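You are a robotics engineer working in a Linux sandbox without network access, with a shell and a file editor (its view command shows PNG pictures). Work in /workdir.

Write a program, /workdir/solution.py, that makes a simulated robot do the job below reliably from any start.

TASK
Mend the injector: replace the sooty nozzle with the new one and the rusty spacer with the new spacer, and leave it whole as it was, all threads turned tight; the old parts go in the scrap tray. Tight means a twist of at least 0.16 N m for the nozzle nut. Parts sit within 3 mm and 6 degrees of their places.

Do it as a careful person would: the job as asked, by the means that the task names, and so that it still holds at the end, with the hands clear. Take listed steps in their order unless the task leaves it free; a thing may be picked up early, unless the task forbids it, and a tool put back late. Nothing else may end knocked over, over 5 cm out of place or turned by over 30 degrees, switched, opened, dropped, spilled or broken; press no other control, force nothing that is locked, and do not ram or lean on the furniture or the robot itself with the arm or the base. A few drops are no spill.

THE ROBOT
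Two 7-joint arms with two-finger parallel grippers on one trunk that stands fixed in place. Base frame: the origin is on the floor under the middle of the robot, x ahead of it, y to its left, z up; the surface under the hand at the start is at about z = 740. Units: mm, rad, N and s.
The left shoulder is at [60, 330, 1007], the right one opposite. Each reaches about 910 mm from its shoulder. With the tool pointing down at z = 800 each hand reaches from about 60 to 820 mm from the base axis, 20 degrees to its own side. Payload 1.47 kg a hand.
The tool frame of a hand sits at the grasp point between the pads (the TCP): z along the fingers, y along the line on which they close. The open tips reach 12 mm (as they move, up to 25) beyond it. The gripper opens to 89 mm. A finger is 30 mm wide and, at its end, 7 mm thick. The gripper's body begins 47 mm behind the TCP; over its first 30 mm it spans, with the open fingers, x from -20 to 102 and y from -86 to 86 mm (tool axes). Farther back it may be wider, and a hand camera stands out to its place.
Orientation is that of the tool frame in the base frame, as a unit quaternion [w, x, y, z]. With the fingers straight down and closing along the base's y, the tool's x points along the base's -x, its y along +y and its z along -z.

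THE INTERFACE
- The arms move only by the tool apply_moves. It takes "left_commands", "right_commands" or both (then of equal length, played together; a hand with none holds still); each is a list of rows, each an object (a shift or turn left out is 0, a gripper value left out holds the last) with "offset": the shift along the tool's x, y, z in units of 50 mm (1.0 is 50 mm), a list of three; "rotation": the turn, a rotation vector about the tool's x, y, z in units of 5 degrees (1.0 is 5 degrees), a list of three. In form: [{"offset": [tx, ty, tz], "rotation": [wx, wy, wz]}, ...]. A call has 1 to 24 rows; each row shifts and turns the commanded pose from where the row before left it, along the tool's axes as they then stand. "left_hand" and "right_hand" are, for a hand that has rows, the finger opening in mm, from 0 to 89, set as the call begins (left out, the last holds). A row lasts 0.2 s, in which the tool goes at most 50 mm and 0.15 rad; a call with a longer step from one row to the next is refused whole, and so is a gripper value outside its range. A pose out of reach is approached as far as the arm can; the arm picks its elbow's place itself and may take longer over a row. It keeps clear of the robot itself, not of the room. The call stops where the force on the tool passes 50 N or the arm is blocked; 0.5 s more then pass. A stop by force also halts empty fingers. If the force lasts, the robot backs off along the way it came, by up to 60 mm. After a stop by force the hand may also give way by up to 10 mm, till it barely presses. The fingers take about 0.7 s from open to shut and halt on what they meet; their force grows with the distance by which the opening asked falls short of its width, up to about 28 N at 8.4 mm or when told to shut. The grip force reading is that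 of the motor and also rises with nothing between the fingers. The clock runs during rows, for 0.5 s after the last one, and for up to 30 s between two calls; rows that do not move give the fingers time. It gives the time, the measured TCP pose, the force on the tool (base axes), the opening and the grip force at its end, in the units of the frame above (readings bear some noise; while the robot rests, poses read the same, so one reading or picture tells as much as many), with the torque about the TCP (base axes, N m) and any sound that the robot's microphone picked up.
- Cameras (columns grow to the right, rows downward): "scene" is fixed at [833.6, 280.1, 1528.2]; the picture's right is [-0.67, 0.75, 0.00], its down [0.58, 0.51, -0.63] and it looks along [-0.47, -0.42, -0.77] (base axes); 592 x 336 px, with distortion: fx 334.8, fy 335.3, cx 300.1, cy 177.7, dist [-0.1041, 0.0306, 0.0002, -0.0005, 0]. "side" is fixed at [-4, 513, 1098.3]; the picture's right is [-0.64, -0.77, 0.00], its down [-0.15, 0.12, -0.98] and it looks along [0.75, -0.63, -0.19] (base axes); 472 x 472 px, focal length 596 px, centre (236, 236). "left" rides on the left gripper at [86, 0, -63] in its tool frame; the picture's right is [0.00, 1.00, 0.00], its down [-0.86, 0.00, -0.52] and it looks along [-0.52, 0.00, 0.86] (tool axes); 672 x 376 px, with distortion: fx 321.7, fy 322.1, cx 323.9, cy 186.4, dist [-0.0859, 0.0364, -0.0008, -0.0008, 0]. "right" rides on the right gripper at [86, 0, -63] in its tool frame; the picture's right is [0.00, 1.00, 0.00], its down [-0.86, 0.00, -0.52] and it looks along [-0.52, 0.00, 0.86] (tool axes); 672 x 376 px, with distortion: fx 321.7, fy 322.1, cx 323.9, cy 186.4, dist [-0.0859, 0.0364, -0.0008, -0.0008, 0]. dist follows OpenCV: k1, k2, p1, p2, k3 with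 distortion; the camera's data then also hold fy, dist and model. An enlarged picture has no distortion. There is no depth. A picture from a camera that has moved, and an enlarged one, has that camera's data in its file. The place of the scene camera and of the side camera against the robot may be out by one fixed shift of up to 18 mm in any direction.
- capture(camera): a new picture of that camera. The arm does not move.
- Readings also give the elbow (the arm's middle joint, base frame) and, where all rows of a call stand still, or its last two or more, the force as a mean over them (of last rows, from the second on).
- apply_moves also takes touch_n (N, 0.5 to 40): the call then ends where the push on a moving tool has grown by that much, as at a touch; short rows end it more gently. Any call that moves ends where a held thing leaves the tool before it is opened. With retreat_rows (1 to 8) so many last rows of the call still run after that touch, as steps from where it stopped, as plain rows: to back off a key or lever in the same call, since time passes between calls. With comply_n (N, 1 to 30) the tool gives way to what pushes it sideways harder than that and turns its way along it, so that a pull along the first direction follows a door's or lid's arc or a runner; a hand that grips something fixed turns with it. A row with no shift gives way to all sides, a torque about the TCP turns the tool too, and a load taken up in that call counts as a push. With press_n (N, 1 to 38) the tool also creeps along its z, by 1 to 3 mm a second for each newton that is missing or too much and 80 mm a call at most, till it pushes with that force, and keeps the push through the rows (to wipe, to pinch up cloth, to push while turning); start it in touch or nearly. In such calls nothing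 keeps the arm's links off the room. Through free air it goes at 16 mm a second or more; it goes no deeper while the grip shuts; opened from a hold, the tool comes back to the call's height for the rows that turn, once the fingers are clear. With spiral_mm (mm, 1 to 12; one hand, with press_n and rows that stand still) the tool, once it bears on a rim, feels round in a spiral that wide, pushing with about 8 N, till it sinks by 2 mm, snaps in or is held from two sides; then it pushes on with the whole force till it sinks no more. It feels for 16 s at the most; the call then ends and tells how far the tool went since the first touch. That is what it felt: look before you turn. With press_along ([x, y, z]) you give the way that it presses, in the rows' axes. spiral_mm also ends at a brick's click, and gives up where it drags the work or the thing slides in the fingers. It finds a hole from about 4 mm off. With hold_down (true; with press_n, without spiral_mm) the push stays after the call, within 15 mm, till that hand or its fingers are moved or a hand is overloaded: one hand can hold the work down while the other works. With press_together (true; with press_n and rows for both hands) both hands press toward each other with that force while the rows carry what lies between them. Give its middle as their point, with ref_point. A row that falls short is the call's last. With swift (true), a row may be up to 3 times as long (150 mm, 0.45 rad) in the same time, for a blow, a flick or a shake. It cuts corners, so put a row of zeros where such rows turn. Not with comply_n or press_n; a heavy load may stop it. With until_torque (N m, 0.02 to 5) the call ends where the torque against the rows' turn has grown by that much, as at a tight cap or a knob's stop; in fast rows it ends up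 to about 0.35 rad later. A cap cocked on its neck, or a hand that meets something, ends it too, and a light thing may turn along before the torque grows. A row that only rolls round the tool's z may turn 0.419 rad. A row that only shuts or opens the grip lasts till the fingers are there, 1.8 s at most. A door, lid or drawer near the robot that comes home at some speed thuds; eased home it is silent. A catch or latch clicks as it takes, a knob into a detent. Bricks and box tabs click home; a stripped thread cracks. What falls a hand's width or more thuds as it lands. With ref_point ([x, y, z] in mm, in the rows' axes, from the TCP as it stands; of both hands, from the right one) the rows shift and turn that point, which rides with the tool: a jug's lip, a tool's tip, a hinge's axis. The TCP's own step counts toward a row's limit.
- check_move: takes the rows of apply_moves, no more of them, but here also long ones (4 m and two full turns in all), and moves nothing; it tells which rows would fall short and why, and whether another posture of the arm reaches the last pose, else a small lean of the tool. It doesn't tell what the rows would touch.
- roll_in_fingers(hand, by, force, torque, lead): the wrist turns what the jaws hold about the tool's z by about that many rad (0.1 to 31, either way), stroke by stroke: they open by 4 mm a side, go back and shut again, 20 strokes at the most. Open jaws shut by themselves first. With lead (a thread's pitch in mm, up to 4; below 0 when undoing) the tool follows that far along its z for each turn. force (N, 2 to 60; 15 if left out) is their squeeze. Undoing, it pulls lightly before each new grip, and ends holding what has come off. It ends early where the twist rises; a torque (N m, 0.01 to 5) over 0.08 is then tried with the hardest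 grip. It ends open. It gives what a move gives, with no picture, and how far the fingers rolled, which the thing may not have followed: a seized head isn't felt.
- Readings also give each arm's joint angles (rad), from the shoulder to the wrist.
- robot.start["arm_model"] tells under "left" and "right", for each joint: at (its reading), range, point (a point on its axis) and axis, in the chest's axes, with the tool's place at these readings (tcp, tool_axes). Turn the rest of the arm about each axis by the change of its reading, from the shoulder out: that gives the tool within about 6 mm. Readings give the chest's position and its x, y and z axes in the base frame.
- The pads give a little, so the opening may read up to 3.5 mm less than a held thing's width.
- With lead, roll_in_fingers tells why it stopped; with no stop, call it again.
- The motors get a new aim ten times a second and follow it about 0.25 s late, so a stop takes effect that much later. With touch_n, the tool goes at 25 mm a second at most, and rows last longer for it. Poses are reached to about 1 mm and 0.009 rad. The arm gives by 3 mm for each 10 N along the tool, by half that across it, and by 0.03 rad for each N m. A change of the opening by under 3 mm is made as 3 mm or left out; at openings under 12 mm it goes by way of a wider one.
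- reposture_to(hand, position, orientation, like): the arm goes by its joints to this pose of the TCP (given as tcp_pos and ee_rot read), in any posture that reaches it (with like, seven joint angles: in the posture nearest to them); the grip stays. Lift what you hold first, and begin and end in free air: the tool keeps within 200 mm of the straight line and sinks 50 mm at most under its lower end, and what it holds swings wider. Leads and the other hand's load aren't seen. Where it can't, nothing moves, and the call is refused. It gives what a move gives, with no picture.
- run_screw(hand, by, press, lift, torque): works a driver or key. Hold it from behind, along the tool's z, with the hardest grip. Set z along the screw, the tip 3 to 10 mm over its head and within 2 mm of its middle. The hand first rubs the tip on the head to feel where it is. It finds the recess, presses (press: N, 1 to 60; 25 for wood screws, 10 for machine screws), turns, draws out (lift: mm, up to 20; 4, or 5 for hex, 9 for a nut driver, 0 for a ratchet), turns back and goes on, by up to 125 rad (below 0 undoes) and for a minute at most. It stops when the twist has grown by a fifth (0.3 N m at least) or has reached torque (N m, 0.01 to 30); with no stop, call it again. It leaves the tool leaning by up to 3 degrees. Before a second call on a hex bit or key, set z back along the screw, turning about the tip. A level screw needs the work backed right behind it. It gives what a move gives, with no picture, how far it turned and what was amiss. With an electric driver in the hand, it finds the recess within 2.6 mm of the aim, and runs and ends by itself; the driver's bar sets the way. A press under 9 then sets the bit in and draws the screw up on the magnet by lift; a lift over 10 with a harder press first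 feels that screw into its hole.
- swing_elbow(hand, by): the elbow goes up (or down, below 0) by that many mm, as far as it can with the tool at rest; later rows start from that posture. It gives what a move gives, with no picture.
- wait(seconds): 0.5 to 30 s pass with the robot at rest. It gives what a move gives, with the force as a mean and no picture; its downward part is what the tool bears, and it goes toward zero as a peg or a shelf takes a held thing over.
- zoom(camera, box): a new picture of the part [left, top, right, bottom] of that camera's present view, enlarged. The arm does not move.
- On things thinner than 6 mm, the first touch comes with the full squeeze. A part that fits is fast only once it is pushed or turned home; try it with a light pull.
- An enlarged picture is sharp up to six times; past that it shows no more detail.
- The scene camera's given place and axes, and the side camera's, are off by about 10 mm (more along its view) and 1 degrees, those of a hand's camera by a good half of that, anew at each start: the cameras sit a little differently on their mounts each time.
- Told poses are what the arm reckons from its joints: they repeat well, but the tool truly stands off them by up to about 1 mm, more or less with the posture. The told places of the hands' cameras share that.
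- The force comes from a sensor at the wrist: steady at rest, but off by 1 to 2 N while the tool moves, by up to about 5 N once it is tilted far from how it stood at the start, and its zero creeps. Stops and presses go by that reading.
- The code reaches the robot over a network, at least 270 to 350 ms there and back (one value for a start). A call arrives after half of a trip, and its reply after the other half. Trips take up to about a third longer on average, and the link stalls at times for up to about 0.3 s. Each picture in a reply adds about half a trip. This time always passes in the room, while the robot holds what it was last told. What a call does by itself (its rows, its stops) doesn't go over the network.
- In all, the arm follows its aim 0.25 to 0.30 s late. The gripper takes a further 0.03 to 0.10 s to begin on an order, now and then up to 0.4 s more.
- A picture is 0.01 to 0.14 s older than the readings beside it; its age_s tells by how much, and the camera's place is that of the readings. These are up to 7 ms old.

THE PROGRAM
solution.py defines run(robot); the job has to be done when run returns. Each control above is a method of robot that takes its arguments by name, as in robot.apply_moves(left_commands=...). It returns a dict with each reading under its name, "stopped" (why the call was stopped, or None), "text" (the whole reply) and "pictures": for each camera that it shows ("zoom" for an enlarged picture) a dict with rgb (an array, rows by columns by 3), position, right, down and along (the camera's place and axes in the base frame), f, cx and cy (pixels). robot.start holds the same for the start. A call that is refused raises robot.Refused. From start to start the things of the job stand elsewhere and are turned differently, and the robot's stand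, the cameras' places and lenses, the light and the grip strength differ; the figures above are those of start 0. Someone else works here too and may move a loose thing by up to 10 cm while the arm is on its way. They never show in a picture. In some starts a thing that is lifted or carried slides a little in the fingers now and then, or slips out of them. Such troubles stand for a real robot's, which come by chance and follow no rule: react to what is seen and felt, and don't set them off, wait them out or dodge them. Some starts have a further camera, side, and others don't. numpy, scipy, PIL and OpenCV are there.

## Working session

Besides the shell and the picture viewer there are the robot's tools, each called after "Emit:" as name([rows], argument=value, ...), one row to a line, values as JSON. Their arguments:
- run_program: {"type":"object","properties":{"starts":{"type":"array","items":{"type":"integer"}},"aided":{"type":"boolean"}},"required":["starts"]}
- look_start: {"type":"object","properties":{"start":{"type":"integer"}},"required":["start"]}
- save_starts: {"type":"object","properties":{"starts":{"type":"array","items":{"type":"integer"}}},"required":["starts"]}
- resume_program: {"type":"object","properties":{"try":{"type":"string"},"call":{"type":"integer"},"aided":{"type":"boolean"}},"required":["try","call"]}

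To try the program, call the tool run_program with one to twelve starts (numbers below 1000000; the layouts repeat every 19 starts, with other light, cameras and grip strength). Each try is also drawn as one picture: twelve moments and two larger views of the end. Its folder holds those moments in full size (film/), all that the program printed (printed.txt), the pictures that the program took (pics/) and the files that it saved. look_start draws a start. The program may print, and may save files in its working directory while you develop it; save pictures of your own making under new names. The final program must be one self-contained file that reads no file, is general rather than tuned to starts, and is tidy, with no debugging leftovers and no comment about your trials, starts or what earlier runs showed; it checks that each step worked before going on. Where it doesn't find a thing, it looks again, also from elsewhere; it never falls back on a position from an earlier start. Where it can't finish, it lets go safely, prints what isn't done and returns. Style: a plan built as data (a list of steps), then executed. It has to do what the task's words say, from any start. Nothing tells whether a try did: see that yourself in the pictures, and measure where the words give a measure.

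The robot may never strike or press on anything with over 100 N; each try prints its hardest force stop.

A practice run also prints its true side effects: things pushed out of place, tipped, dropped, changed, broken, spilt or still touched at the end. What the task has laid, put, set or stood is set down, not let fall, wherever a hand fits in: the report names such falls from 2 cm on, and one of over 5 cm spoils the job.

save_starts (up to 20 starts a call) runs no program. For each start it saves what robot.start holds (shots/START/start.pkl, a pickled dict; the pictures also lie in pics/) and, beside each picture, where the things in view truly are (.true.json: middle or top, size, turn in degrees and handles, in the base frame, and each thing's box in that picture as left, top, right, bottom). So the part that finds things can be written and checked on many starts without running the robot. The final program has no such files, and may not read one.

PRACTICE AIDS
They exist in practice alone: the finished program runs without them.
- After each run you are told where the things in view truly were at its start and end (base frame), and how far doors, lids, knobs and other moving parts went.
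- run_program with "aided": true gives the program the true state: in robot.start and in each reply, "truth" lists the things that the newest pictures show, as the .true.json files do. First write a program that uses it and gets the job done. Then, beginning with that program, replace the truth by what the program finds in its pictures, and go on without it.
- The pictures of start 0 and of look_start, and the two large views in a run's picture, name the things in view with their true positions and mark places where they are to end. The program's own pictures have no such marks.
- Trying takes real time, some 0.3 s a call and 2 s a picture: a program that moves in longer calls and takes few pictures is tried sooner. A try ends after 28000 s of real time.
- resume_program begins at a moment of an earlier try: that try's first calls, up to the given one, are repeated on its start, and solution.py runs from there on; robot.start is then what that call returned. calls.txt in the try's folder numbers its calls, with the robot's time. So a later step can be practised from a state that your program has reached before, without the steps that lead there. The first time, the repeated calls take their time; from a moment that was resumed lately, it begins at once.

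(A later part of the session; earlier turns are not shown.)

```bash
cd /workdir && sed -n 1,480p dev/core.py
```

```text
"""Mend the injector: fit the new spacer and nozzle, scrap the old ones, tighten the nut.

Things are found with the hand cameras, by colour and then by fitting the outline of each
turned part to the edges in an enlarged picture. PLAN lists the steps. Each step checks its
own result and raises Trouble where that fails; it is then tried again from a fresh look.
Lengths are in mm, angles in rad, places in the base frame.
"""
from collections import namedtuple
from functools import cached_property

import cv2
import numpy as np
from scipy.optimize import least_squares
from scipy.spatial.transform import Rotation
from devtools import note, shot, Logged  #dev

X, Y, Z = np.eye(3)

TABLE = 740             # rough level of the table, set right by touch
PIN_TOP = 115           # heights over the table, from here on
LOOKOUT = 210           # for a close view of the injector
TRAVEL = 262
OVERHEAD = 290          # over everything that stands on the table
TRAY_FLOOR, TRAY_RIM = 4, 30
TRAY_SIZE = np.array([150, 120])
PITCH = 1.5
THREAD_DEPTH = 6        # how far the nut goes down its thread
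TORQUE = 0.25           # N m
FINGERTIP = 25.5        # how far the nearly shut fingers reach beyond the TCP
CLEARANCE = 20          # how far over things a load is carried
FINGER_GAP = 14         # how much wider than a part the fingers open
CAMERA_PITCH = 0.543    # the lean at which a hand's camera looks straight down
LEAN_RANGE = (-0.52, 0.96)
GOOD_FIT, SURE_FIT = 0.42, 0.58
NEAR_REACHES = (2, 1.2, 0.8, 0.6, 0.6)      # how far a fit looks for edges, round by round
FAR_REACHES = (3, 2) + NEAR_REACHES
TRIES = 10

Pose = namedtuple('Pose', 'foot axis')
Fit = namedtuple('Fit', 'score foot axis')
Tray = namedtuple('Tray', 'middle axes')


class Trouble(Exception):
    """A step did not work out."""


def rot(vector):
    return Rotation.from_rotvec(vector).as_matrix()


def unit(vectors):
    return vectors / np.linalg.norm(vectors, axis=-1, keepdims=True)


def wrap(angle):
    return (angle + np.pi) % (2 * np.pi) - np.pi


def heading(angle):
    return np.array([np.cos(angle), np.sin(angle), 0])


def level(point, z):
    return np.array([point[0], point[1], z], float)


def apart(one, other):
    """The distance seen from above."""
    return np.linalg.norm(one[..., :2] - other[..., :2], axis=-1)


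def tilt(axis):
    return np.arccos(np.clip(axis[2], -1, 1))


def disc(size):
    return cv2.getStructuringElement(cv2.MORPH_ELLIPSE, (int(size) | 1,) * 2)


# ------------------------------------------------------------------------------ the parts

class Shape:
    """A turned shape, given by the corners (radius, height) of its half section."""
    CELL = 0.1

    def __init__(self, corners, hold=0, ends=(1,)):
        self.corners = np.array(corners, float)
        self.radius, self.height = self.corners.max(0)
        self.hold = hold        # the height at which it is gripped
        self.ends = ends        # the ways up that it can stand and that can be told apart
        solid = np.zeros((int(self.height / self.CELL) + 4, int(self.radius / self.CELL) + 4), np.uint8)
        cv2.fillPoly(solid, [np.round(self.corners / self.CELL + [0, 1]).astype(np.int32)], 1)
        self.solid = cv2.erode(solid, np.ones((5, 5))) > 0

    def middle(self, pose):
        return pose.foot + pose.axis * self.height / 2

    def flipped(self, pose):
        return Pose(pose.foot + pose.axis * self.height, -pose.axis)

    def lowest(self, pose):
        radii, heights = self.corners.T
        return pose.foot[2] + (heights * pose.axis[2] - radii * np.hypot(*pose.axis[:2])).min()

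    def resting(self, point):
        """The poses in which it can rest on a level surface at this point."""
        standing = [Pose(point + Z * self.height * (end < 0), Z * end) for end in self.ends]
        lying = [Pose(point + Z * self.radius - heading(angle) * self.height / 2, heading(angle))
                 for angle in np.arange(24) * np.pi / 12]
        return standing + lying

    def edges(self, pose, eye):
        """Points and directions of the rims and outlines that can be seen from eye."""
        side = unit(np.cross(pose.axis, eye - pose.foot) + 1e-6 * np.cross(pose.axis, [1, 2, 3]))
        frame = np.array([np.cross(side, pose.axis), side, pose.axis])
        eye = frame @ (eye - pose.foot)
        points, ways = [], []
        for r, h in self.corners[self.corners[:, 0] > 0]:
            turn = np.linspace(0, 2 * np.pi, int(4 * r), endpoint=False)
            points.append(np.c_[r * np.cos(turn), r * np.sin(turn), h + 0 * turn])
            ways.append(np.c_[-np.sin(turn), np.cos(turn), 0 * turn])
        for (r0, h0), (r1, h1) in zip(self.corners, self.corners[1:]):
            if h1 - h0 < 3:
                continue
            cos = (r0 + (r1 - r0) / (h1 - h0) * (eye[2] - h0)) / max(eye[0], 1e-6)
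            for sin in np.array([-1, 1]) * np.sqrt(1 - cos ** 2) if abs(cos) < 1 else ():
                ends = np.array([[r0 * cos, r0 * sin, h0], [r1 * cos, r1 * sin, h1]])
                points.append(np.linspace(*ends, int((h1 - h0) / 1.5) + 2)[1:-1])
                ways.append(np.tile(unit(ends[1] - ends[0]), (len(points[-1]), 1)))
        points, ways = np.vstack(points), np.vstack(ways)
        rays = points[:, None] + unit(eye - points)[:, None] * np.geomspace(0.5, 90, 50)[:, None]
        rows = np.clip(rays[..., 2] / self.CELL + 1.5, 0, self.solid.shape[0] - 1)
        columns = np.minimum(np.hypot(rays[..., 0], rays[..., 1]) / self.CELL + 0.5, self.solid.shape[1] - 1)
        seen = ~self.solid[rows.astype(int), columns.astype(int)].any(1)
        return pose.foot + points[seen] @ frame, ways[seen] @ frame


SPACER = Shape([(3.4, 1), (4.4, 0), (12, 0), (12, 11.4), (11.5, 11.9), (4.4, 11.9), (3.4, 10.9)], hold=6)
NOZZLE = Shape([(0, 12), (3.4, 12), (3.4, 0), (12, 0), (12, 20.4), (10.6, 21.8), (6.1, 21.8), (6.1, 48.6),
                (2, 54), (0, 54)], hold=11)
NUT = Shape([(13, 46), (13, 0), (17.4, 0), (17.4, 50.3), (16.9, 51), (7.9, 51), (7, 50), (7, 46)],
            hold=26, ends=(1, -1))
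# The nut with a nozzle standing out of it: screwed home, and only put on.
CROWN, LOOSE_CROWN = (Shape([(0, 0), (17.4, 0), (17.4, 50.3), (16.9, 51), (7.8, 51), (6.1, 51), (6.1, top - 5.4),
                             (2, top), (0, top)]) for top in (77.8, 77.8 - THREAD_DEPTH))
# What the whole injector hides, from the table up.
COLUMN = Shape([(0, 0), (22, 0), (22, 140), (10, 167), (0, 167)])


class Part:
    def __init__(self, name, shape, colour, seat, guide=PIN_TOP):
        self.name, self.shape, self.colour = name, shape, colour
        self.seat = seat            # the height of its foot over the table when it is in its place
        self.guide = guide          # the height of the tip over which it is slid on
        self.pose = None            # where it was last seen or felt
        self.mistaken = []          # where something else was taken for it from afar

    def seen_at(self, fit):
        upturned = self.shape is SPACER and fit.axis[2] < -0.1
        self.pose = SPACER.flipped(fit) if upturned else Pose(fit.foot, fit.axis)

    @property
    def middle(self):
        return self.shape.middle(self.pose)

    @property
    def handle(self):
        return self.pose.foot + self.pose.axis * self.shape.hold

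    @property
    def worn(self):
        return self.colour in ('soot', 'rust')

    @property
    def width(self):
        return 2 * self.shape.radius


# ------------------------------------------------------------------------------ seeing

class View:
    """An enlarged picture, with its camera's place corrected by the mount's error."""

    def __init__(self, picture, mount, wood):
        self.picture, self.wood = picture, wood
        self.f, self.centre = picture['f'], np.array([picture['cx'], picture['cy']])
        self.size = np.array(picture['rgb'].shape[1::-1])
        self.remount(mount)
        self.slope_maps = {}

    def remount(self, mount):
        axes = np.array([self.picture[key] for key in ('right', 'down', 'along')])
        self.eye = self.picture['position'] + mount[:3] @ axes
        self.axes = rot(mount[3:]) @ axes

    def project(self, points):
        seen = (points - self.eye) @ self.axes.T
        return seen[..., :2] / np.maximum(seen[..., 2:], 1) * self.f + self.centre

    def shows(self, pixels, border=2):
        return ((pixels >= border) & (pixels < self.size - border)).all(-1)

    def scale(self, point):
        """Pixels to the millimetre at this point."""
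        return self.f / max(self.axes[2] @ (point - self.eye), 1)

    def meet(self, pixels, point, normal=Z):
        """Where the rays of these pixels meet the plane through point."""
        rays = ((pixels - self.centre) / self.f) @ self.axes[:2] + self.axes[2]
        return self.eye + rays * ((point - self.eye) @ normal / (rays @ normal))[..., None]

    @cached_property
    def tones(self):
        """Lightness, redness and yellowness, on a scale of logarithms."""
        red, green, blue = np.log(self.picture['rgb'].astype(np.float32) + 10).transpose(2, 0, 1)
        return np.dstack([(red + 2 * green + blue) / 4, red - green, green - blue])

    @cached_property
    def colours(self):
        """Masks of the materials, told by how they differ from the table's wood."""
        light, red, yellow = (cv2.GaussianBlur(self.tones, (0, 0), 1.2) - self.wood).transpose(2, 0, 1)
        steel = (yellow < -0.13) & (red < 0.1)
        gleam = (self.picture['rgb'][..., 1] > 235) & (yellow > -0.05)
        return {
            'wood': (red + yellow + 0.15 * light > -0.15) & (red < 0.18) & (yellow < 0.2) & (light > -0.9),
            'paint': (yellow >= 0.2) & (light > -0.3) & (red < 0.08),
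            'brass': (yellow > 0.22) & (red < 0.45) | gleam,
            'steel': steel & (light > -1),
            'paper': steel & (light > 0),
            'plate': steel & (red < -0.13),
            'tray': (red > 0.27) & (yellow < 0.05),
            'soot': (light < -0.85) & (red < 0.12) & (yellow < 0.05),
            'rust': (light < -0.2) & (red > 0.12) & (red < 0.45) & (np.abs(yellow - 0.04) < 0.16),
        }

    def slopes(self, blur):
        """The tensor of the picture's gradients, in units of its noise."""
        blur = max(1.0, round(blur * 4) / 4)
        if blur not in self.slope_maps:
            tones = cv2.GaussianBlur(self.tones * np.float32([1, 2, 2]), (0, 0), blur)
            du, dv = cv2.Sobel(tones, -1, 1, 0), cv2.Sobel(tones, -1, 0, 1)
            slopes = np.dstack([(du * du).sum(2), (du * dv).sum(2), (dv * dv).sum(2)])
            self.slope_maps[blur] = slopes / (np.median(slopes[..., 0] + slopes[..., 2]) + 1e-6)
        return self.slope_maps[blur]

    def outline(self, shape, pose):
        """The shape's edge points, with their pixels, normals and weights in this picture."""
        points, ways = shape.edges(pose, self.eye)
        pixels = self.project(points)
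        along = self.project(points + 0.1 * ways) - pixels + 1e-9
        lengths = np.linalg.norm(along, axis=1)
        return points, pixels, unit(along)[:, ::-1] * [1, -1], lengths / lengths.mean()

    def silhouette(self, shape, pose):
        """The mask of the pixels that the shape covers."""
        mask = np.zeros(self.size[::-1], np.uint8)
        across = unit(np.cross(pose.axis, [1, 2, 3]))
        ring = rot(np.outer(np.arange(24) * np.pi / 12, pose.axis)) @ across
        rims = [self.project(pose.foot + h * pose.axis + r * ring) for r, h in shape.corners]
        for pair in zip(rims, rims[1:]):
            cv2.fillConvexPoly(mask, cv2.convexHull(np.vstack(pair).astype(np.int32)), 1)
        return mask > 0

    def patches(self, mask, z, smallest, largest):
        """The middles, at the level z, of the patches of about that size that lie on the bench."""
        mask = cv2.morphologyEx(mask.astype(np.uint8), cv2.MORPH_CLOSE, disc(7))
        bench = self.colours['wood'] | self.colours['paint'] | self.colours['tray']
        count, labels, stats, _ = cv2.connectedComponentsWithStats(mask)
        found = []
        for label, (left, top, width, height, area) in list(enumerate(stats))[1:]:
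            point = self.meet(np.array([left + width / 2, top + height / 2]), z * Z)
            scale = self.scale(point)
            if np.sqrt(area) / scale > smallest and max(width, height) / scale < largest:
                patch = (labels == label).astype(np.uint8)
                if bench[cv2.dilate(patch, disc(13)) > cv2.dilate(patch, disc(7))].mean() > 0.35:
                    found.append(point)
        return found


def power_across(slopes, normals):
    u, v = normals[..., 0], normals[..., 1]
    return np.maximum(slopes[..., 0] * u * u + 2 * slopes[..., 1] * u * v + slopes[..., 2] * v * v, 0)


def slide(view, shape, guesses, reach, normal=Z):
    """Slide each guessed pose over the picture, in the plane of that normal; the best come first."""
    scale = view.scale(shape.middle(guesses[0]))
    shrink = min(1.0, 1.5 / scale)
    span = int(reach * scale * shrink) + 1
    slopes = view.slopes(0.3 * scale)
    maps = []
    for angle in np.arange(12) * np.pi / 12:
        clear = (power_across(slopes, heading(angle)) / (slopes[..., 0] + slopes[..., 2] + 6)) ** 4
        clear = cv2.resize(clear.astype(np.float32), None, fx=shrink, fy=shrink, interpolation=cv2.INTER_AREA)
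        maps.append(np.pad(clear - 0.7 * cv2.GaussianBlur(clear, (0, 0), 4), 2 * span))
    fits = []
    for guess in guesses:
        _, pixels, normals, weights = view.outline(shape, guess)
        bins = np.round(np.arctan2(normals[:, 1], normals[:, 0]) * 12 / np.pi).astype(int) % 12
        corners = np.round((pixels + 0.5) * shrink - 0.5).astype(int) + span
        total = np.zeros((2 * span + 1,) * 2)
        for (u, v), index, weight in zip(corners, bins, weights):
            patch = maps[index][v:v + len(total), u:u + len(total)]
            if min(u, v) >= 0 and patch.shape == total.shape:
                total += weight * patch
        shift = (np.array(np.unravel_index(total.argmax(), total.shape))[::-1] - span) / shrink
        middle = shape.middle(guess)
        moved = view.meet(view.project(middle) + shift, middle, normal) - middle
        fits.append(Fit(total.max() / len(pixels), guess.foot + moved, guess.axis))
    return sorted(fits, key=lambda fit: -fit.score)


def nearest_edges(slopes, pixels, normals, reach):
    """How far along its normal each point's edge lies, and how clear that edge is."""
    steps = np.linspace(-reach, reach, 21)
    line = (pixels[:, None] + steps[:, None] * normals[:, None]).astype(np.float32)
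    found = cv2.remap(slopes, line, None, cv2.INTER_LINEAR)
    power = power_across(found, normals[:, None])
    clear = (power / (found[..., 0] + found[..., 2] + 3)) ** 2
    peak = (power[:, 1:-1] >= power[:, :-2]) & (power[:, 1:-1] > power[:, 2:])
    merit = peak * clear[:, 1:-1] * np.exp(-2 * (steps[1:-1] / reach) ** 2)
    index, best = np.arange(len(merit)), merit.argmax(1)
    before, at, after = (np.sqrt(power[index, best + k]) for k in range(3))
    between = np.clip(0.5 * (after - before) / (np.abs(2 * at - before - after) + 1e-6), -0.5, 0.5)
    return steps[best + 1] + between * reach / 10, merit[index, best]


def refine(view, shape, pose, shifts, turns=(), reaches=NEAR_REACHES):
    """Shift and turn the shape, in the given ways only, till its edges lie on the picture's.

    The score, from 0 to 1, is high only where edges of every direction are matched.
    """
    scale = view.scale(shape.middle(pose))
    slopes = view.slopes(0.2 * scale)
    for reach in np.maximum(np.array(reaches) * scale, 2.5):
        points, pixels, normals, weights = view.outline(shape, pose)
        offsets, merit = nearest_edges(slopes, pixels, normals, reach)
        middle = shape.middle(pose)
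        moves = list(shifts) + [np.cross(turn, points - middle) / 20 for turn in turns]
        effect = np.array([((view.project(points + move / 10) - pixels) * normals).sum(1) * 10 for move in moves])
        step = np.zeros(len(moves))
        for _ in range(4):
            trust = effect * weights * merit / (1 + (3 * (offsets - step @ effect) / reach) ** 2)
            step = np.linalg.solve(trust @ effect.T + np.eye(len(moves)), trust @ offsets)
        axis = rot(step[len(shifts):] @ np.reshape(turns, (-1, 3)) / 20) @ pose.axis
        pose = Pose(middle + step[:len(shifts)] @ np.array(shifts) - axis * shape.height / 2, axis)
    across = (normals @ np.array([heading(angle)[:2] for angle in np.arange(8) * np.pi / 8]).T) ** 4
    weakest = ((weights * merit) @ across / (weights @ across)).min()
    return Fit(np.sqrt((weights * merit).mean() * weakest), *pose)


def best(fits, likely=np.zeros(3)):
    """The best fit. Where there is little in it, the one with its axis the likely way."""
    return max(fits, key=lambda fit: fit.score + 0.035 * (fit.axis @ likely > 0.8))


def fit_resting(view, shape, point, reach, likely):
    """The best pose of a shape that stands or lies near this point of the bench."""
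    slid = slide(view, shape, shape.resting(point), reach)
    fits = slid[:3] + [max(slid, key=lambda fit: fit.axis @ way) for way in (likely, -slid[0].axis)]
    flat = best([refine(view, shape, fit, [X, Y], [Z]) for fit in fits], likely)
    free = best([refine(view, shape, fit, [X, Y, Z], [X, Y, Z], FAR_REACHES) for fit in fits], likely)
    propped = free.score > flat.score + 0.05 and -2 < shape.lowest(free) - point[2] < 32
    return free if propped else flat


def colour_of(view, shape, pose):
    """Whether the shape at this pose looks like brass, soot, rust or bright steel."""
    inside = view.silhouette(shape, pose)
    if not inside.any():
        return None
    note('      colour', ' '.join('%s %.2f' % (c, view.colours[c][inside].mean()) for c in ('brass', 'steel', 'soot', 'rust', 'tray')), np.median(view.tones[inside], 0) - view.wood, 'p85 %.2f' % (np.percentile(view.tones[inside][:, 0], 85) - view.wood[0]), level=2)  #dev
    for colour, share in (('brass', 0.3), ('rust', 0.45), ('tray', 0.5)):
        if view.colours[colour][inside].mean() > share:
            return colour
    dull = np.percentile(view.tones[inside][:, 0], 85) < view.wood[0] - 0.55
    return 'soot' if dull and shape is NOZZLE else 'steel'


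def fit_tray(view, table):
    """The tray, if the picture shows the whole of it, and the middle of what it shows."""
    mask = cv2.morphologyEx(view.colours['tray'].astype(np.uint8), cv2.MORPH_OPEN, disc(3))
    contours = cv2.findContours(mask, cv2.RETR_EXTERNAL, cv2.CHAIN_APPROX_SIMPLE)[0]
    if not contours:
        return None, None
    hull = cv2.convexHull(max(contours, key=cv2.contourArea))[:, 0].astype(float)
    low, high = (np.float32(view.meet(hull, (table + z) * Z)[:, :2]) for z in (2, TRAY_RIM))
    area, footprint = cv2.intersectConvexConvex(low, high)
    if area < 3000:
        return None, None
    middle, size, angle = cv2.minAreaRect(footprint)
    middle = level(middle, table + TRAY_FLOOR)
    note('    tray', middle, size, angle, level=2)  #dev
    if np.abs(sorted(size, reverse=True) - TRAY_SIZE).max() > 10:
        return None, middle
    angle = np.radians(angle + 90 * (size[0] < size[1]))
    return Tray(middle, np.array([heading(angle), heading(angle + np.pi / 2)])), middle


class Chart:
    """The table from above: where it is bare, and what stands on it, as columns (x, y, top)."""
    CELL = 4

    def __init__(self, views, origin):
        steps = np.mgrid[-280:420:self.CELL, -520:640:self.CELL, 0:1]
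        self.cells = origin + steps[..., 0].transpose(1, 2, 0)
        self.origin = origin
        seen, bare, paper = np.zeros((3,) + self.cells.shape[:2], bool)
        for view in views:
            pixels = view.project(self.cells)
            shown = view.shows(pixels)
            u, v = pixels[shown].astype(int).T
            seen |= shown
            bare[shown] |= (view.colours['wood'] | view.colours['paint'])[v, u]
            paper[shown] |= view.colours['paper'][v, u]
        bare = cv2.morphologyEx(bare.astype(np.uint8), cv2.MORPH_OPEN, disc(3))
        top = self.hulls(bare, 10000)
        paper &= apart(self.cells, origin) > 100
        tall = self.hulls(cv2.morphologyEx(np.uint8(paper > bare), cv2.MORPH_OPEN, disc(5)), 200)
        heights = np.minimum(20 + 2 * self.CELL * np.cumsum(tall, 0), OVERHEAD - 20)    # a leaflet leans back
        leaflets = (self.cells + heights[..., None] * Z)[::2, ::2][tall[::2, ::2]]
        right_edge = self.cells[top][:, 1].min(initial=origin[1] - 350)
        wall = self.cells[::2, 0] * [1, 0, 1] + [0, right_edge - 40, OVERHEAD]
        self.tall = np.vstack([leaflets, wall])
        self.low = self.cells[(cv2.erode(np.uint8(top), disc(5)) > bare) & seen & ~tall] + 25 * Z
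        self.elbow_room, self.inland = (cv2.distanceTransform(np.uint8(mask), cv2.DIST_L2, 5) * self.CELL
                                        for mask in (bare, top))
        shot('chart', np.dstack([bare * 120, tall * 255, ((cv2.erode(np.uint8(top), disc(5)) > bare) & seen) * 255]).astype(np.uint8)[::-1, ::-1])  #dev

    @staticmethod
    def hulls(mask, least_area):
        filled = np.zeros_like(mask)
        for contour in cv2.findContours(mask, cv2.RETR_EXTERNAL, cv2.CHAIN_APPROX_SIMPLE)[0]:
            if cv2.contourArea(contour) > least_area:
                cv2.fillConvexPoly(filled, cv2.convexHull(contour), 1)
        return filled > 0

    def forget(self, point, radius):
        self.low = self.low[apart(self.low, point) > radius]

    def bare_spots(self, margin):
        """Spots near the injector with that much bare table round them, and how far from its edges they lie."""
        spots = self.cells[::6, ::6]
        bare = (self.elbow_room[::6, ::6] > margin) & (apart(spots, self.origin) < 240)
        return zip(spots[bare], self.inland[::6, ::6][bare])


# ------------------------------------------------------------------------------ moving

class Arm:
    """One arm with its gripper and camera.

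    The tool's attitude is given by a twist (0: the camera faces away from the arm's shoulder)
    and a lean about the line on which the fingers close (above 0: the camera rises).
    """
    TWIST_RANGE = 2.65

    def __init__(self, robot, side):
        self.robot, self.side = robot, side
        self.model = {key: np.array(value) for key, value in robot.start['arm_model'][side].items()}
        self.chest = np.array(robot.start['chest position'])
        self.shoulder = self.chest + self.model['point'][0]
        self.sign = 1 if side == 'right' else -1
        self.read(robot.start)
        self.aim = self.position, self.rotation
        self.lens = robot.start['pictures'][side]
        self.lens_place = (self.lens['position'] - self.position) @ self.rotation
        self.lens_axes = np.array([self.lens[key] for key in ('right', 'down', 'along')]) @ self.rotation
        self.mount, self.wood = np.zeros(6), None
        self.origin = TABLE * Z     # where the injector's axis meets the table, as this arm reckons
        self.load, self.load_pose = None, None

    def read(self, reply):
        self.position = np.array(reply[self.side + '_tcp_pos'], float)
        self.rotation = Rotation.from_quat(np.roll(reply[self.side + '_ee_rot'], -1)).as_matrix()
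        self.opening = reply[self.side + '_opening']
        self.joints = np.array(reply[self.side + '_joint angles'])

    @property
```

```bash
cd /workdir && sed -n 480,960p dev/core.py
```

```text
    @property
    def lean(self):
        lean = np.arctan2(self.aim[1][2, 0], -self.aim[1][2, 2])
        return lean * (abs(lean) > 0.05)

    def call(self, control, **arguments):
        """Run a control and tell why it stopped, if it did. A lost load is trouble."""
        try:
            reply = getattr(self.robot, control)(**arguments)
        except self.robot.Refused as refusal:
            raise Trouble(f'{control} was refused: {refusal}') from None
        self.read(reply)
        if self.load:
            self.load.pose = self.carried()
            if self.opening < self.load.width - 5 or 'left the tool' in (reply['stopped'] or ''):
                self.aim = self.position, self.rotation
                lost, self.load = self.load, None
                raise Trouble(f'the {lost.name} slipped out of the fingers')
        return reply['stopped']

    def take(self, part):
        self.load = part
        self.load_pose = Pose((part.pose.foot - self.position) @ self.rotation, part.pose.axis @ self.rotation)

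    def carried(self):
        return Pose(self.position + self.rotation @ self.load_pose.foot, self.rotation @ self.load_pose.axis)

    def bearing(self, point):
        return np.arctan2(point[1] - self.shoulder[1], point[0] - self.shoulder[0])

    def attitude(self, point, twist=0, lean=0):
        return rot(Z * (self.bearing(point) - twist)) @ np.diag([1, -1, -1]) @ rot(Y * lean)

    def twist_facing(self, point, direction):
        """The twist that turns the camera's side of the hand to this direction."""
        return wrap(self.bearing(point) - np.arctan2(direction[1], direction[0]))

    def links(self, joints):
        """The joints' points and axes, and the tool's place and attitude."""
        turn, shift, points, axes = np.eye(3), self.chest, [], []
        steps = rot(self.model['axis'] * (joints - self.model['at'])[:, None])
        for point, axis, step in zip(self.model['point'], self.model['axis'], steps):
            points.append(turn @ point + shift)
            axes.append(turn @ axis)
            turn, shift = turn @ step, shift + turn @ (point - step @ point)
        return np.array(points), np.array(axes), turn @ self.model['tcp'] + shift, turn @ self.model['tool_axes'].T

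    def solve(self, joints, point, rotation):
        """Joint angles for this pose with the first joint left as it is, or None."""
        for _ in range(30):
            points, axes, tcp, reached = self.links(joints)
            error = np.r_[point - tcp, 300 * Rotation.from_matrix(rotation @ reached.T).as_rotvec()]
            if np.abs(error).max() < 0.2:
                low, high = self.model['range'].T
                return joints if (low + 0.08 < joints).all() and (joints < high - 0.08).all() else None
            effect = np.vstack([np.cross(axes, tcp - points).T, 300 * axes.T])[:, 1:]
            step = np.linalg.solve(effect.T @ effect + 25 * np.eye(6), effect.T @ error)
            joints = joints + np.r_[0, step] * min(1, 0.4 / np.abs(step).max())
        return None

    def posture(self, point, twist=0, lean=0):
        """Joint angles for this pose, or None. The right elbow is kept away from the wall beside it."""
        bearing, rotation = self.bearing(point), self.attitude(point, twist, lean)
        joints = self.solve(np.array([self.sign * bearing, 0, 0, 1.9, 0, 1.2, self.sign * twist]), point, rotation)
        if joints is not None and self.side == 'right' and joints[1] < 0 < bearing:
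            joints = self.solve(joints + [-bearing, 0, bearing, 0, 0, 0, 0], point, rotation)
        return joints

    def swing_to(self, point, twist, lean):
        """Go by the joints to a pose nearby. False if it is out of reach."""
        joints, rotation = self.posture(point, twist, lean), self.attitude(point, twist, lean)
        if joints is None:
            return False
        stopped = self.call('reposture_to', hand=self.side, position=point.tolist(), like=joints.tolist(),
                            orientation=np.roll(Rotation.from_matrix(rotation).as_quat(), 1).tolist())
        self.aim = (self.position, self.rotation) if stopped else (point, rotation)
        if stopped:
            raise Trouble(stopped)
        return True

    def travel(self, point, twist=0, lean=0):
        """Go to a pose by way of travelling height. Lower than overhead, the hand leans only on the spot."""
        if self.posture(point, twist, lean) is None:
            raise Trouble(f'the {self.side} hand cannot reach {point.round()}')
        self.rise()
        ceiling = self.origin[2] + OVERHEAD
        if self.lean and self.position[2] < ceiling:
            self.swing_to(self.position, self.twist_facing(self.position, self.rotation[:, 0]), 0)
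        over = level(point, max(point[2], self.origin[2] + TRAVEL))
        start = np.r_[self.position, self.sign * self.joints[6], self.lean]
        end = np.r_[over, twist, lean * (over[2] >= ceiling)]
        stages = list(np.linspace(start, end, int(np.linalg.norm(over - self.position) / 160) + 2)[1:])
        if end[4] != lean:
            stages.append(np.r_[over, twist, lean])
        reached = [self.swing_to(stage[:3], *stage[3:]) for stage in stages]
        if not reached[-1]:
            raise Trouble(f'the {self.side} hand cannot reach {over.round()}')
        if point[2] < over[2]:
            self.go_level(point[2], 12)

    def follow(self, poses, **options):
        """Move through these poses (position, rotation), one to a row. Tells why it stopped, if it did."""
        for first in range(0, len(poses), 24):
            (position, rotation), rows = self.aim, []
            for pose in poses[first:first + 24]:
                turn = Rotation.from_matrix(rotation.T @ pose[1]).as_rotvec(degrees=True)
                rows.append({'offset': ((pose[0] - position) @ rotation / 50).tolist(), 'rotation': (turn / 5).tolist()})
                position, rotation = pose
            stopped = self.call('apply_moves', **{self.side + '_commands': rows}, **options)
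            astray = stopped or options.get('press_n') or np.linalg.norm(position - self.position) > 3
            self.aim = (self.position, self.rotation) if astray else (position, rotation)
            if stopped:
                return stopped
        return None

    def glide(self, shift, turn=np.zeros(3), rows=1, **options):
        """Shift and turn evenly, in that many rows."""
        position, rotation = self.aim
        shares = np.arange(1, rows + 1) / rows
        return self.follow([(position + share * shift, rot(share * turn) @ rotation) for share in shares], **options)

    def go_level(self, z, step, **options):
        """Go straight up or down to the level z, in rows of about that length."""
        way = z - self.aim[0][2]
        return self.glide(Z * way, rows=int(abs(way) / step) + 1, **options)

    def carry(self, columns, point, twist, lean):
        """Take the load slowly to over this point, no higher than the columns on the way call for."""
        position, rotation = self.aim
        wrist = self.sign * self.joints[6]
        start = np.r_[position[:2], wrist + wrap(self.twist_facing(position, rotation[:, 0]) - wrist), self.lean]
        end = np.r_[point[:2], twist, lean]
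        steps = np.arange(int(np.abs((end - start) / [4, 4, 0.05, 0.03]).max()) + 2)
        way = np.linspace(start, end, len(steps))
        levels = np.array([self.lowest_level(columns, stage[:2], *stage[2:]) for stage in way])
        levels = np.minimum(np.maximum.accumulate(levels), np.maximum.accumulate(levels[::-1])[::-1])
        levels[0] = max(levels[0], position[2])
        levels = (levels - 6 * np.abs(steps - steps[:, None])).max(1)
        poses = [(level(stage, z), self.attitude(stage, *stage[2:])) for stage, z in zip(way, levels)]
        note('   carry', self.load.name, start, end, (levels - self.origin[2])[::6].round())  #dev
        stopped = self.go_level(levels[0], 5, touch_n=10) or self.follow(poses, touch_n=10)
        if stopped or apart(self.position, point) > 5:
            raise Trouble(f'the {self.load.name} met something on its way')

    def rise(self):
        safe = self.origin[2] + TRAVEL
        if self.position[2] < safe - 20:
            stopped = self.go_level(self.position[2] + 20, 5) or self.go_level(safe, 20)
            if stopped:
                raise Trouble(stopped)

    def feel_down(self, z, slack):
        """Go down gently till something is touched near the level z. False if nothing is."""
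        if self.aim[0][2] > z + slack and self.go_level(z + slack, 5, touch_n=4):
            return True
        return bool(self.go_level(z - 6, 1.5, touch_n=3))

    def set_fingers(self, opening):
        self.load = None
        self.follow([self.aim], **{self.side + '_hand': opening})

    def zoom(self, box):
        try:
            reply = self.robot.zoom(camera=self.side, box=[float(edge) for edge in box])
        except self.robot.Refused as refusal:
            raise Trouble(f'zoom was refused: {refusal}') from None
        return View(reply['pictures']['zoom'], self.mount, self.wood)

    def look_wide(self):
        view = self.zoom([0, 0, *self.lens['rgb'].shape[1::-1]])
        if self.wood is None:
            self.wood = view.wood = np.median(view.tones[40:230, 100:-100].reshape(-1, 3), 0)
        return view

    def look_at(self, point, radius):
        """An enlarged picture of what lies within that radius of the point."""
        seen = self.lens_axes @ ((point - self.position) @ self.rotation - self.lens_place)
        flat = seen[:2] / seen[2]
        k1, k2 = self.lens['dist'][:2]
        middle = flat * (1 + k1 * (flat @ flat) + k2 * (flat @ flat) ** 2) * self.lens['f']
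        middle += [self.lens['cx'], self.lens['cy']]
        size = np.array(self.lens['rgb'].shape[1::-1])
        half = np.minimum(size * max(self.lens['f'] * radius / seen[2], 30) / size[1], size / 2)
        middle = np.clip(middle, half, size - half)
        return self.zoom([*(middle - half), *(middle + half)])

    def look_down(self, eye):
        """A wide picture from straight above, with the camera at eye; None if that is out of reach."""
        point = eye - np.diag([1, -1, -1]) @ rot(Y * CAMERA_PITCH) @ self.lens_place
        twist = self.twist_facing(point, X)
        if self.posture(point, twist, CAMERA_PITCH) is None:
            return None
        self.travel(point, twist, CAMERA_PITCH)
        return self.look_wide()

    def bulk(self, point, twist, lean, opening):
        """The hand at this pose as a heap of balls: their centres and radii."""
        finger = [(x, opening / 2 + y, z, r) for x, y, z, r in
                  [(-9, 3, 20, 6), (0, 3, 20, 6), (9, 3, 20, 6), (-7, 7, 5, 9), (7, 7, 5, 9),
                   (0, 12, -18, 17), (0, 20, -50, 24)]]
        body = [(0, 22, -80, 38), (0, 0, -125, 46), (-45, 0, -125, 30), (0, 0, -185, 50), (0, 0, -245, 60),
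                (-70, 0, -245, 60 * (lean > 0)), (88, 0, -66, 24), (55, 0, -85, 24)]
        balls = np.array(finger + body, float)
        balls = np.vstack([balls, balls * [1, -1, 1, 1]])
        return point + balls[:, :3] @ self.attitude(point, twist, lean).T, balls[:, 3]

    def room(self, columns, point, twist, lean, opening):
        """The least gap between the hand at this pose and these columns; below 0 they would meet."""
        centres, radii = self.bulk(point, twist, lean, opening)
        columns = columns[apart(columns, point) < 200 + 200 * abs(lean)]
        over = np.maximum(centres[:, None, 2] - columns[:, 2], 0)
        return (np.hypot(apart(centres[:, None], columns), over) - radii[:, None]).min(initial=100)

    def hanging(self, point, twist, lean):
        """The load's pose with the hand at this pose."""
        rotation = self.attitude(point, twist, lean)
        return Pose(point + rotation @ self.load_pose.foot, rotation @ self.load_pose.axis)

    def lowest_level(self, columns, point, twist, lean):
        """The lowest level over this point at which hand and load clear the table and these columns."""
        point, shape, table = level(point, 0), self.load.shape, self.origin[2]
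        columns = columns[apart(columns, point) < 200 + 200 * abs(lean)]
        centres, radii = self.bulk(point, twist, lean, self.opening)
        depths = (radii[:, None] + 10) ** 2 - apart(centres[:, None], columns) ** 2
        rests = np.where(depths > 0, columns[:, 2] + np.sqrt(np.abs(depths)), 0).max(1, initial=0)
        hand = (np.maximum(rests, table + radii + 10) - centres[:, 2]).max()
        pose = self.hanging(point, twist, lean)
        span = shape.radius + shape.height / 2 * np.sin(tilt(pose.axis)) + 10
        under = columns[apart(columns, shape.middle(pose)) < span, 2].max(initial=table)
        return max(hand, under + CLEARANCE - shape.lowest(pose))

    def fits(self, columns, spot, twist, lean, opening, least_room):
        """Whether the hand can hold a part that rests at this spot, with that much room round it."""
        point = spot + 15 * Z - 18 * self.attitude(spot, twist, lean)[:, 2]
        return self.room(columns, point, twist, lean, opening) > least_room and self.reaches(point, twist, lean)

    def reaches(self, point, twist, lean):
        """Whether the hand can come down on this pose from travelling height."""
        return abs(twist) < self.TWIST_RANGE and all(
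            self.posture(place, twist, lean) is not None for place in (point, level(point, self.origin[2] + TRAVEL)))


# ------------------------------------------------------------------------------ the job

class Job:
    def __init__(self, robot):
        self.right, self.left = Arm(robot, 'right'), Arm(robot, 'left')
        self.parked = set()
        self.chart, self.tray = None, None
        self.nut = Part('nut', NUT, 'brass', 83 + THREAD_DEPTH, guide=107 + NOZZLE.height)
        parts = [self.nut, Part('new spacer', SPACER, 'steel', 95), Part('new nozzle', NOZZLE, 'steel', 107),
                 Part('rusty spacer', SPACER, 'rust', 95), Part('sooty nozzle', NOZZLE, 'soot', 107)]
        self.parts = {part.name: part for part in parts}

    # -------------------------------------------------------------------------- sharing the space

    def park(self, arm):
        if arm in self.parked:
            return
        if arm is self.left:
            twist = np.clip(arm.sign * arm.joints[6], -2.4, 2.4)
            arm.travel(level(arm.shoulder + [240, 30, 0], TABLE + 390), twist)
        else:
            arm.travel(np.array([440, arm.origin[1] - 270, TABLE + 390]))
        self.parked.add(arm)

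    def use(self, arm):
        self.park(self.left if arm is self.right else self.right)
        self.parked.discard(arm)
        return arm

    def arm_for(self, point):
        return self.left if apart(point, self.right.shoulder) > 650 and point[1] > 0 else self.right

    def nut_arm(self):
        """The arm that turns the nut: the left where it reaches well, as it has no wall beside it."""
        return self.use(self.left if apart(self.left.origin, self.left.shoulder) < 640 else self.right)

    def obstacles(self, spared):
        """Columns (x, y, top) for all that stands on the table, but for the spared part."""
        origin = self.right.origin
        circle = np.array([heading(angle) for angle in np.arange(24) * np.pi / 12])
        columns = [self.chart.tall, self.chart.low]
        columns += [origin + radius * circle + top * Z for radius, top in ((48, 78), (32, 78), (16, 95), (4, PIN_TOP))]
        if self.tray:
            side = np.linspace(-0.5, 0.5, 26)
            rim = np.vstack([np.c_[side, 0 * side + end][:, ::way] for end in (-0.5, 0.5) for way in (1, -1)])
            for size in (TRAY_SIZE, TRAY_SIZE - 10):
                columns.append(self.tray.middle + rim * size @ self.tray.axes + Z * (TRAY_RIM - TRAY_FLOOR))
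        for part in self.parts.values():
            if part is not spared and part.pose:
                for radius, height in part.shape.corners:
                    lift = radius * np.sin(tilt(part.pose.axis))
                    columns.append(part.pose.foot + height * part.pose.axis + radius * circle[::2] + lift * Z)
        return np.vstack(columns)

    # -------------------------------------------------------------------------- finding things

    def find_injector(self):
        arm = self.use(self.right)
        arm.set_fingers(0)
        arm.travel(arm.position)
        for x, y in ((430, -80), (560, -80), (430, 120), (560, -250)):
            view = arm.look_down(np.array([x, y, TABLE + 470]))
            plates = view.patches(view.colours['plate'] | view.colours['brass'], TABLE + 30, 35, 220) if view else []
            for plate in sorted(plates, key=lambda point: abs(point[1] - y)):
                guess = Pose(level(plate, TABLE + 83), Z)
                close = arm.look_at(CROWN.middle(guess), 75)
                fit = refine(close, CROWN, slide(close, CROWN, [guess], 45)[0], [X, Y, Z])
                shot('injector', close, CROWN, fit)  #dev
                if fit.score > GOOD_FIT and colour_of(close, NUT, fit) == 'brass':
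                    self.right.origin = self.left.origin = level(fit.foot, TABLE)
                    return
        raise Trouble('the injector was not found')

    def calibrate(self, side):
        """Find the camera's mount and the injector's axis from all round, and its level by touch."""
        arm = self.use(getattr(self, side))
        arm.set_fingers(60)
        if arm.wood is None:
            arm.look_down(arm.origin + [30, 0, 400])
        views, seen = [], []
        for twist, height in ((-2.5, OVERHEAD), (-2.5, LOOKOUT), (-0.85, LOOKOUT), (0.85, LOOKOUT), (2.5, LOOKOUT),
                              (2.5, OVERHEAD)):
            if arm.posture(arm.origin + height * Z, twist) is None:
                continue
            arm.travel(arm.origin + height * Z, twist)
            guess = Pose(arm.origin + 83 * Z, Z)
            view = arm.look_at(CROWN.middle(guess) + 6 * Z, 52)
            fit = refine(view, CROWN, slide(view, CROWN, [guess], 28)[0], [X, Y, Z], (), FAR_REACHES)
            shot('calib', view, CROWN, fit)  #dev
            if fit.score > GOOD_FIT:
                views.append(view)
                seen.append(view.axes @ (CROWN.middle(fit) - view.eye))
        if len(views) < 4:
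            raise Trouble(f'the {side} camera did not see the nut well enough')
        self.solve_mount(arm, views, seen)
        arm.travel(arm.origin + LOOKOUT * Z)
        arm.set_fingers(22)
        nut_top = 83 + NUT.height + FINGERTIP
        if not arm.feel_down(arm.origin[2] + nut_top - 4, 16):
            raise Trouble('the top of the nut was not felt')
        table = arm.position[2] - nut_top
        arm.rise()
        if abs(table - arm.origin[2]) > 15:
            raise Trouble('the fingers met something over the nut')
        arm.origin = level(arm.origin, table)
        self.solve_mount(arm, views, seen)
        for part in self.parts.values():
            if part.colour != 'steel':
                part.pose = Pose(arm.origin + Z * (83 if part is self.nut else part.seat), Z)

    @staticmethod
    def solve_mount(arm, views, seen):
        def errors(unknowns):
            middle = level(unknowns[6:], arm.origin[2] + 83 + CROWN.height / 2)
            rows = [unknowns[:3] / 5, unknowns[3:6] / 0.008]
            for view, was in zip(views, seen):
                view.remount(unknowns[:6])
                now = view.axes @ (middle - view.eye)
                rows += [(was[:2] - now[:2] * was[2] / now[2]) / 0.2, was[2:] - now[2:]]
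            return np.concatenate(rows)

        solution = least_squares(errors, np.r_[arm.mount, arm.origin[:2]], loss='soft_l1')
        note('   mount', solution.x[:3], np.degrees(solution.x[3:6]), solution.x[6:], arm.origin[2], 'rms %.2f' % np.sqrt(np.mean(solution.fun[6:] ** 2)))  #dev
        if np.median(np.abs(solution.fun)) > 2:
            raise Trouble(f'the views of the {arm.side} camera do not agree')
        arm.mount, arm.origin = solution.x[:6], level(solution.x[6:], arm.origin[2])

    def recognise(self, arm, colour, point, reach):
        """Look closely near this point of the bench. Gives the parts of that colour there, with their fits."""
        floor = level(point, arm.origin[2] + TRAY_FLOOR * self.in_tray(point))
        view = arm.look_at(floor + 18 * Z, reach + 38)
        fits = {part: fit_resting(view, part.shape, floor, reach, part.pose.axis if part.pose else Z)
                for part in self.parts.values() if part.colour == colour}
        [shot(part.name, view, part.shape, fit) for part, fit in fits.items()]  #dev
        found, taken = {}, np.zeros(view.size[::-1], bool)
        for part, fit in sorted(fits.items(), key=lambda item: -item[1].score):
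            inside = view.silhouette(part.shape, fit)
            if fit.score > GOOD_FIT and (inside & taken).sum() <= min(inside.sum(), taken.sum()) / 2:
                taken |= inside
                unmoved = part.pose and apart(part.shape.middle(fit), part.middle) < 5
                if colour_of(view, part.shape, fit) == colour or unmoved:
                    found[part] = fit
        return found

    def identify(self, arm, part, point, reach):
        """Look for the part near this point of the bench. If it is there, note its pose."""
        fit = self.recognise(arm, part.colour, point, reach).get(part)
        if fit:
            part.seen_at(fit)
            self.chart.forget(part.shape.middle(fit), part.shape.height / 2 + 12)
        return bool(fit)

    def sightings(self, arm, view, colour):
        """Look closely at each patch of that colour in a wide picture. Gives (part, fit) for all that fit."""
        mask = view.colours[colour].astype(np.uint8)
        if colour == 'brass':
            mask = cv2.morphologyEx(mask | view.colours['paper'], cv2.MORPH_OPEN, disc(13))
        hidden = view.silhouette(COLUMN, Pose(arm.origin, Z))
        found = []
        for point in view.patches(mask, arm.origin[2] + 15, 7, 80):
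            u, v = view.project(point).astype(int)
            if 45 < apart(point, arm.origin) < 460 and not hidden[v, u]:
                found += self.recognise(arm, colour, point, 22).items()
        return found

    def survey(self, *names):
        """Look the table over from above: chart it, and find the tray and the named parts."""
        arm = self.use(self.right)
        if not arm.load:
            arm.rise()
            arm.set_fingers(0)
        wanted = [self.parts[name] for name in names]
        views, found, tray = [], {}, None
        for x, y in ((45, -150), (45, 150), (130, 0), (-30, 0), (20, 300), (110, -260)):
            view = arm.look_down(arm.origin + [x, y, 400])
            if view is None:
                continue
            views.append(view)
            tray = tray or fit_tray(view, arm.origin[2])[0]
            self.tray = tray or self.tray
            for colour in {part.colour for part in wanted if part not in found or found[part].score < SURE_FIT}:
                for part, fit in self.sightings(arm, view, colour):
                    others = [other.middle for other in self.parts.values() if other.pose and other not in wanted]
                    if part in wanted and all(apart(part.shape.middle(fit), p) > 20 for p in others + part.mistaken):
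                        found[part] = best([fit, found.get(part, fit)])
            sure = all(part in found and found[part].score > SURE_FIT for part in wanted)
            if len(views) > 1 and tray and sure:
                break
        for part, fit in found.items():
            part.seen_at(fit)
        self.chart = Chart(views, arm.origin)
        self.chart.forget(arm.origin, 40)
        if self.tray:
            self.chart.low = self.chart.low[~self.in_tray(self.chart.low, -20)]
        for part in self.parts.values():
            if part.pose:
                self.chart.forget(part.middle, part.shape.height / 2 + 12)
        missing = [part.name for part in wanted if part not in found] + ['scrap tray'] * (not self.tray)
        if missing:
            raise Trouble(f'the {missing[0]} was not found')

    def in_tray(self, points, margin=5):
        if not self.tray:
            return False
        return (np.abs((points - self.tray.middle) @ self.tray.axes.T) < TRAY_SIZE / 2 - margin).all(-1)

    def on_injector(self, part):
        return apart(part.middle, self.right.origin) < 14

    def see_on_injector(self, arm, part):
        """Look for the part on the injector, in its place or caught higher up, and note its pose."""
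        lowest = part.seat - THREAD_DEPTH * (part is self.nut)
        for twist in (0, 1.8, -1.8):
            arm.travel(arm.origin + LOOKOUT * Z, twist)
            seat = Pose(arm.origin + part.seat * Z, Z)
            view = arm.look_at(part.shape.middle(seat) + 8 * Z, part.shape.height / 2 + 26)
            free, snug = [], []
            for shape in (CROWN, LOOSE_CROWN) if part is self.nut else (part.shape,):
                slid = slide(view, shape, [Pose(seat.foot + 6 * Z, Z)], 18, arm.rotation[:, 0])[0]
                free += [refine(view, shape, pose, [X, Y, Z], [X, Y]) for pose in (slid, seat)]
                snug += [refine(view, shape, pose, [Z, arm.rotation[:, 1]]) for pose in (slid, seat)]
            note('   free', best(free), 'snug', best(snug))  #dev
            fit = best(snug) if best(snug).score > max(best(free).score - 0.1, GOOD_FIT) else best(free)
            shot('on injector: ' + part.name, view, part.shape, fit)  #dev
            possible = fit.foot[2] - arm.origin[2] > lowest - 2.5
            if fit.score > GOOD_FIT and possible and colour_of(view, part.shape, fit) == part.colour:
                part.seen_at(fit)
                return True
        return False

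    def seated(self, arm, part):
        error = part.pose.foot - arm.origin - part.seat * Z
        note('   seat error of', part.name, error, 'tilt %.1f' % np.degrees(tilt(part.pose.axis)))  #dev
        return np.hypot(*error[:2]) < 2.2 and error[2] < 2.2 and tilt(part.pose.axis) < 0.07

    def look_over(self, part):
        """Hover where the part was last and look for it there. Gives the arm that saw it, or None."""
        point = part.middle
        arm = self.use(self.arm_for(point))
```

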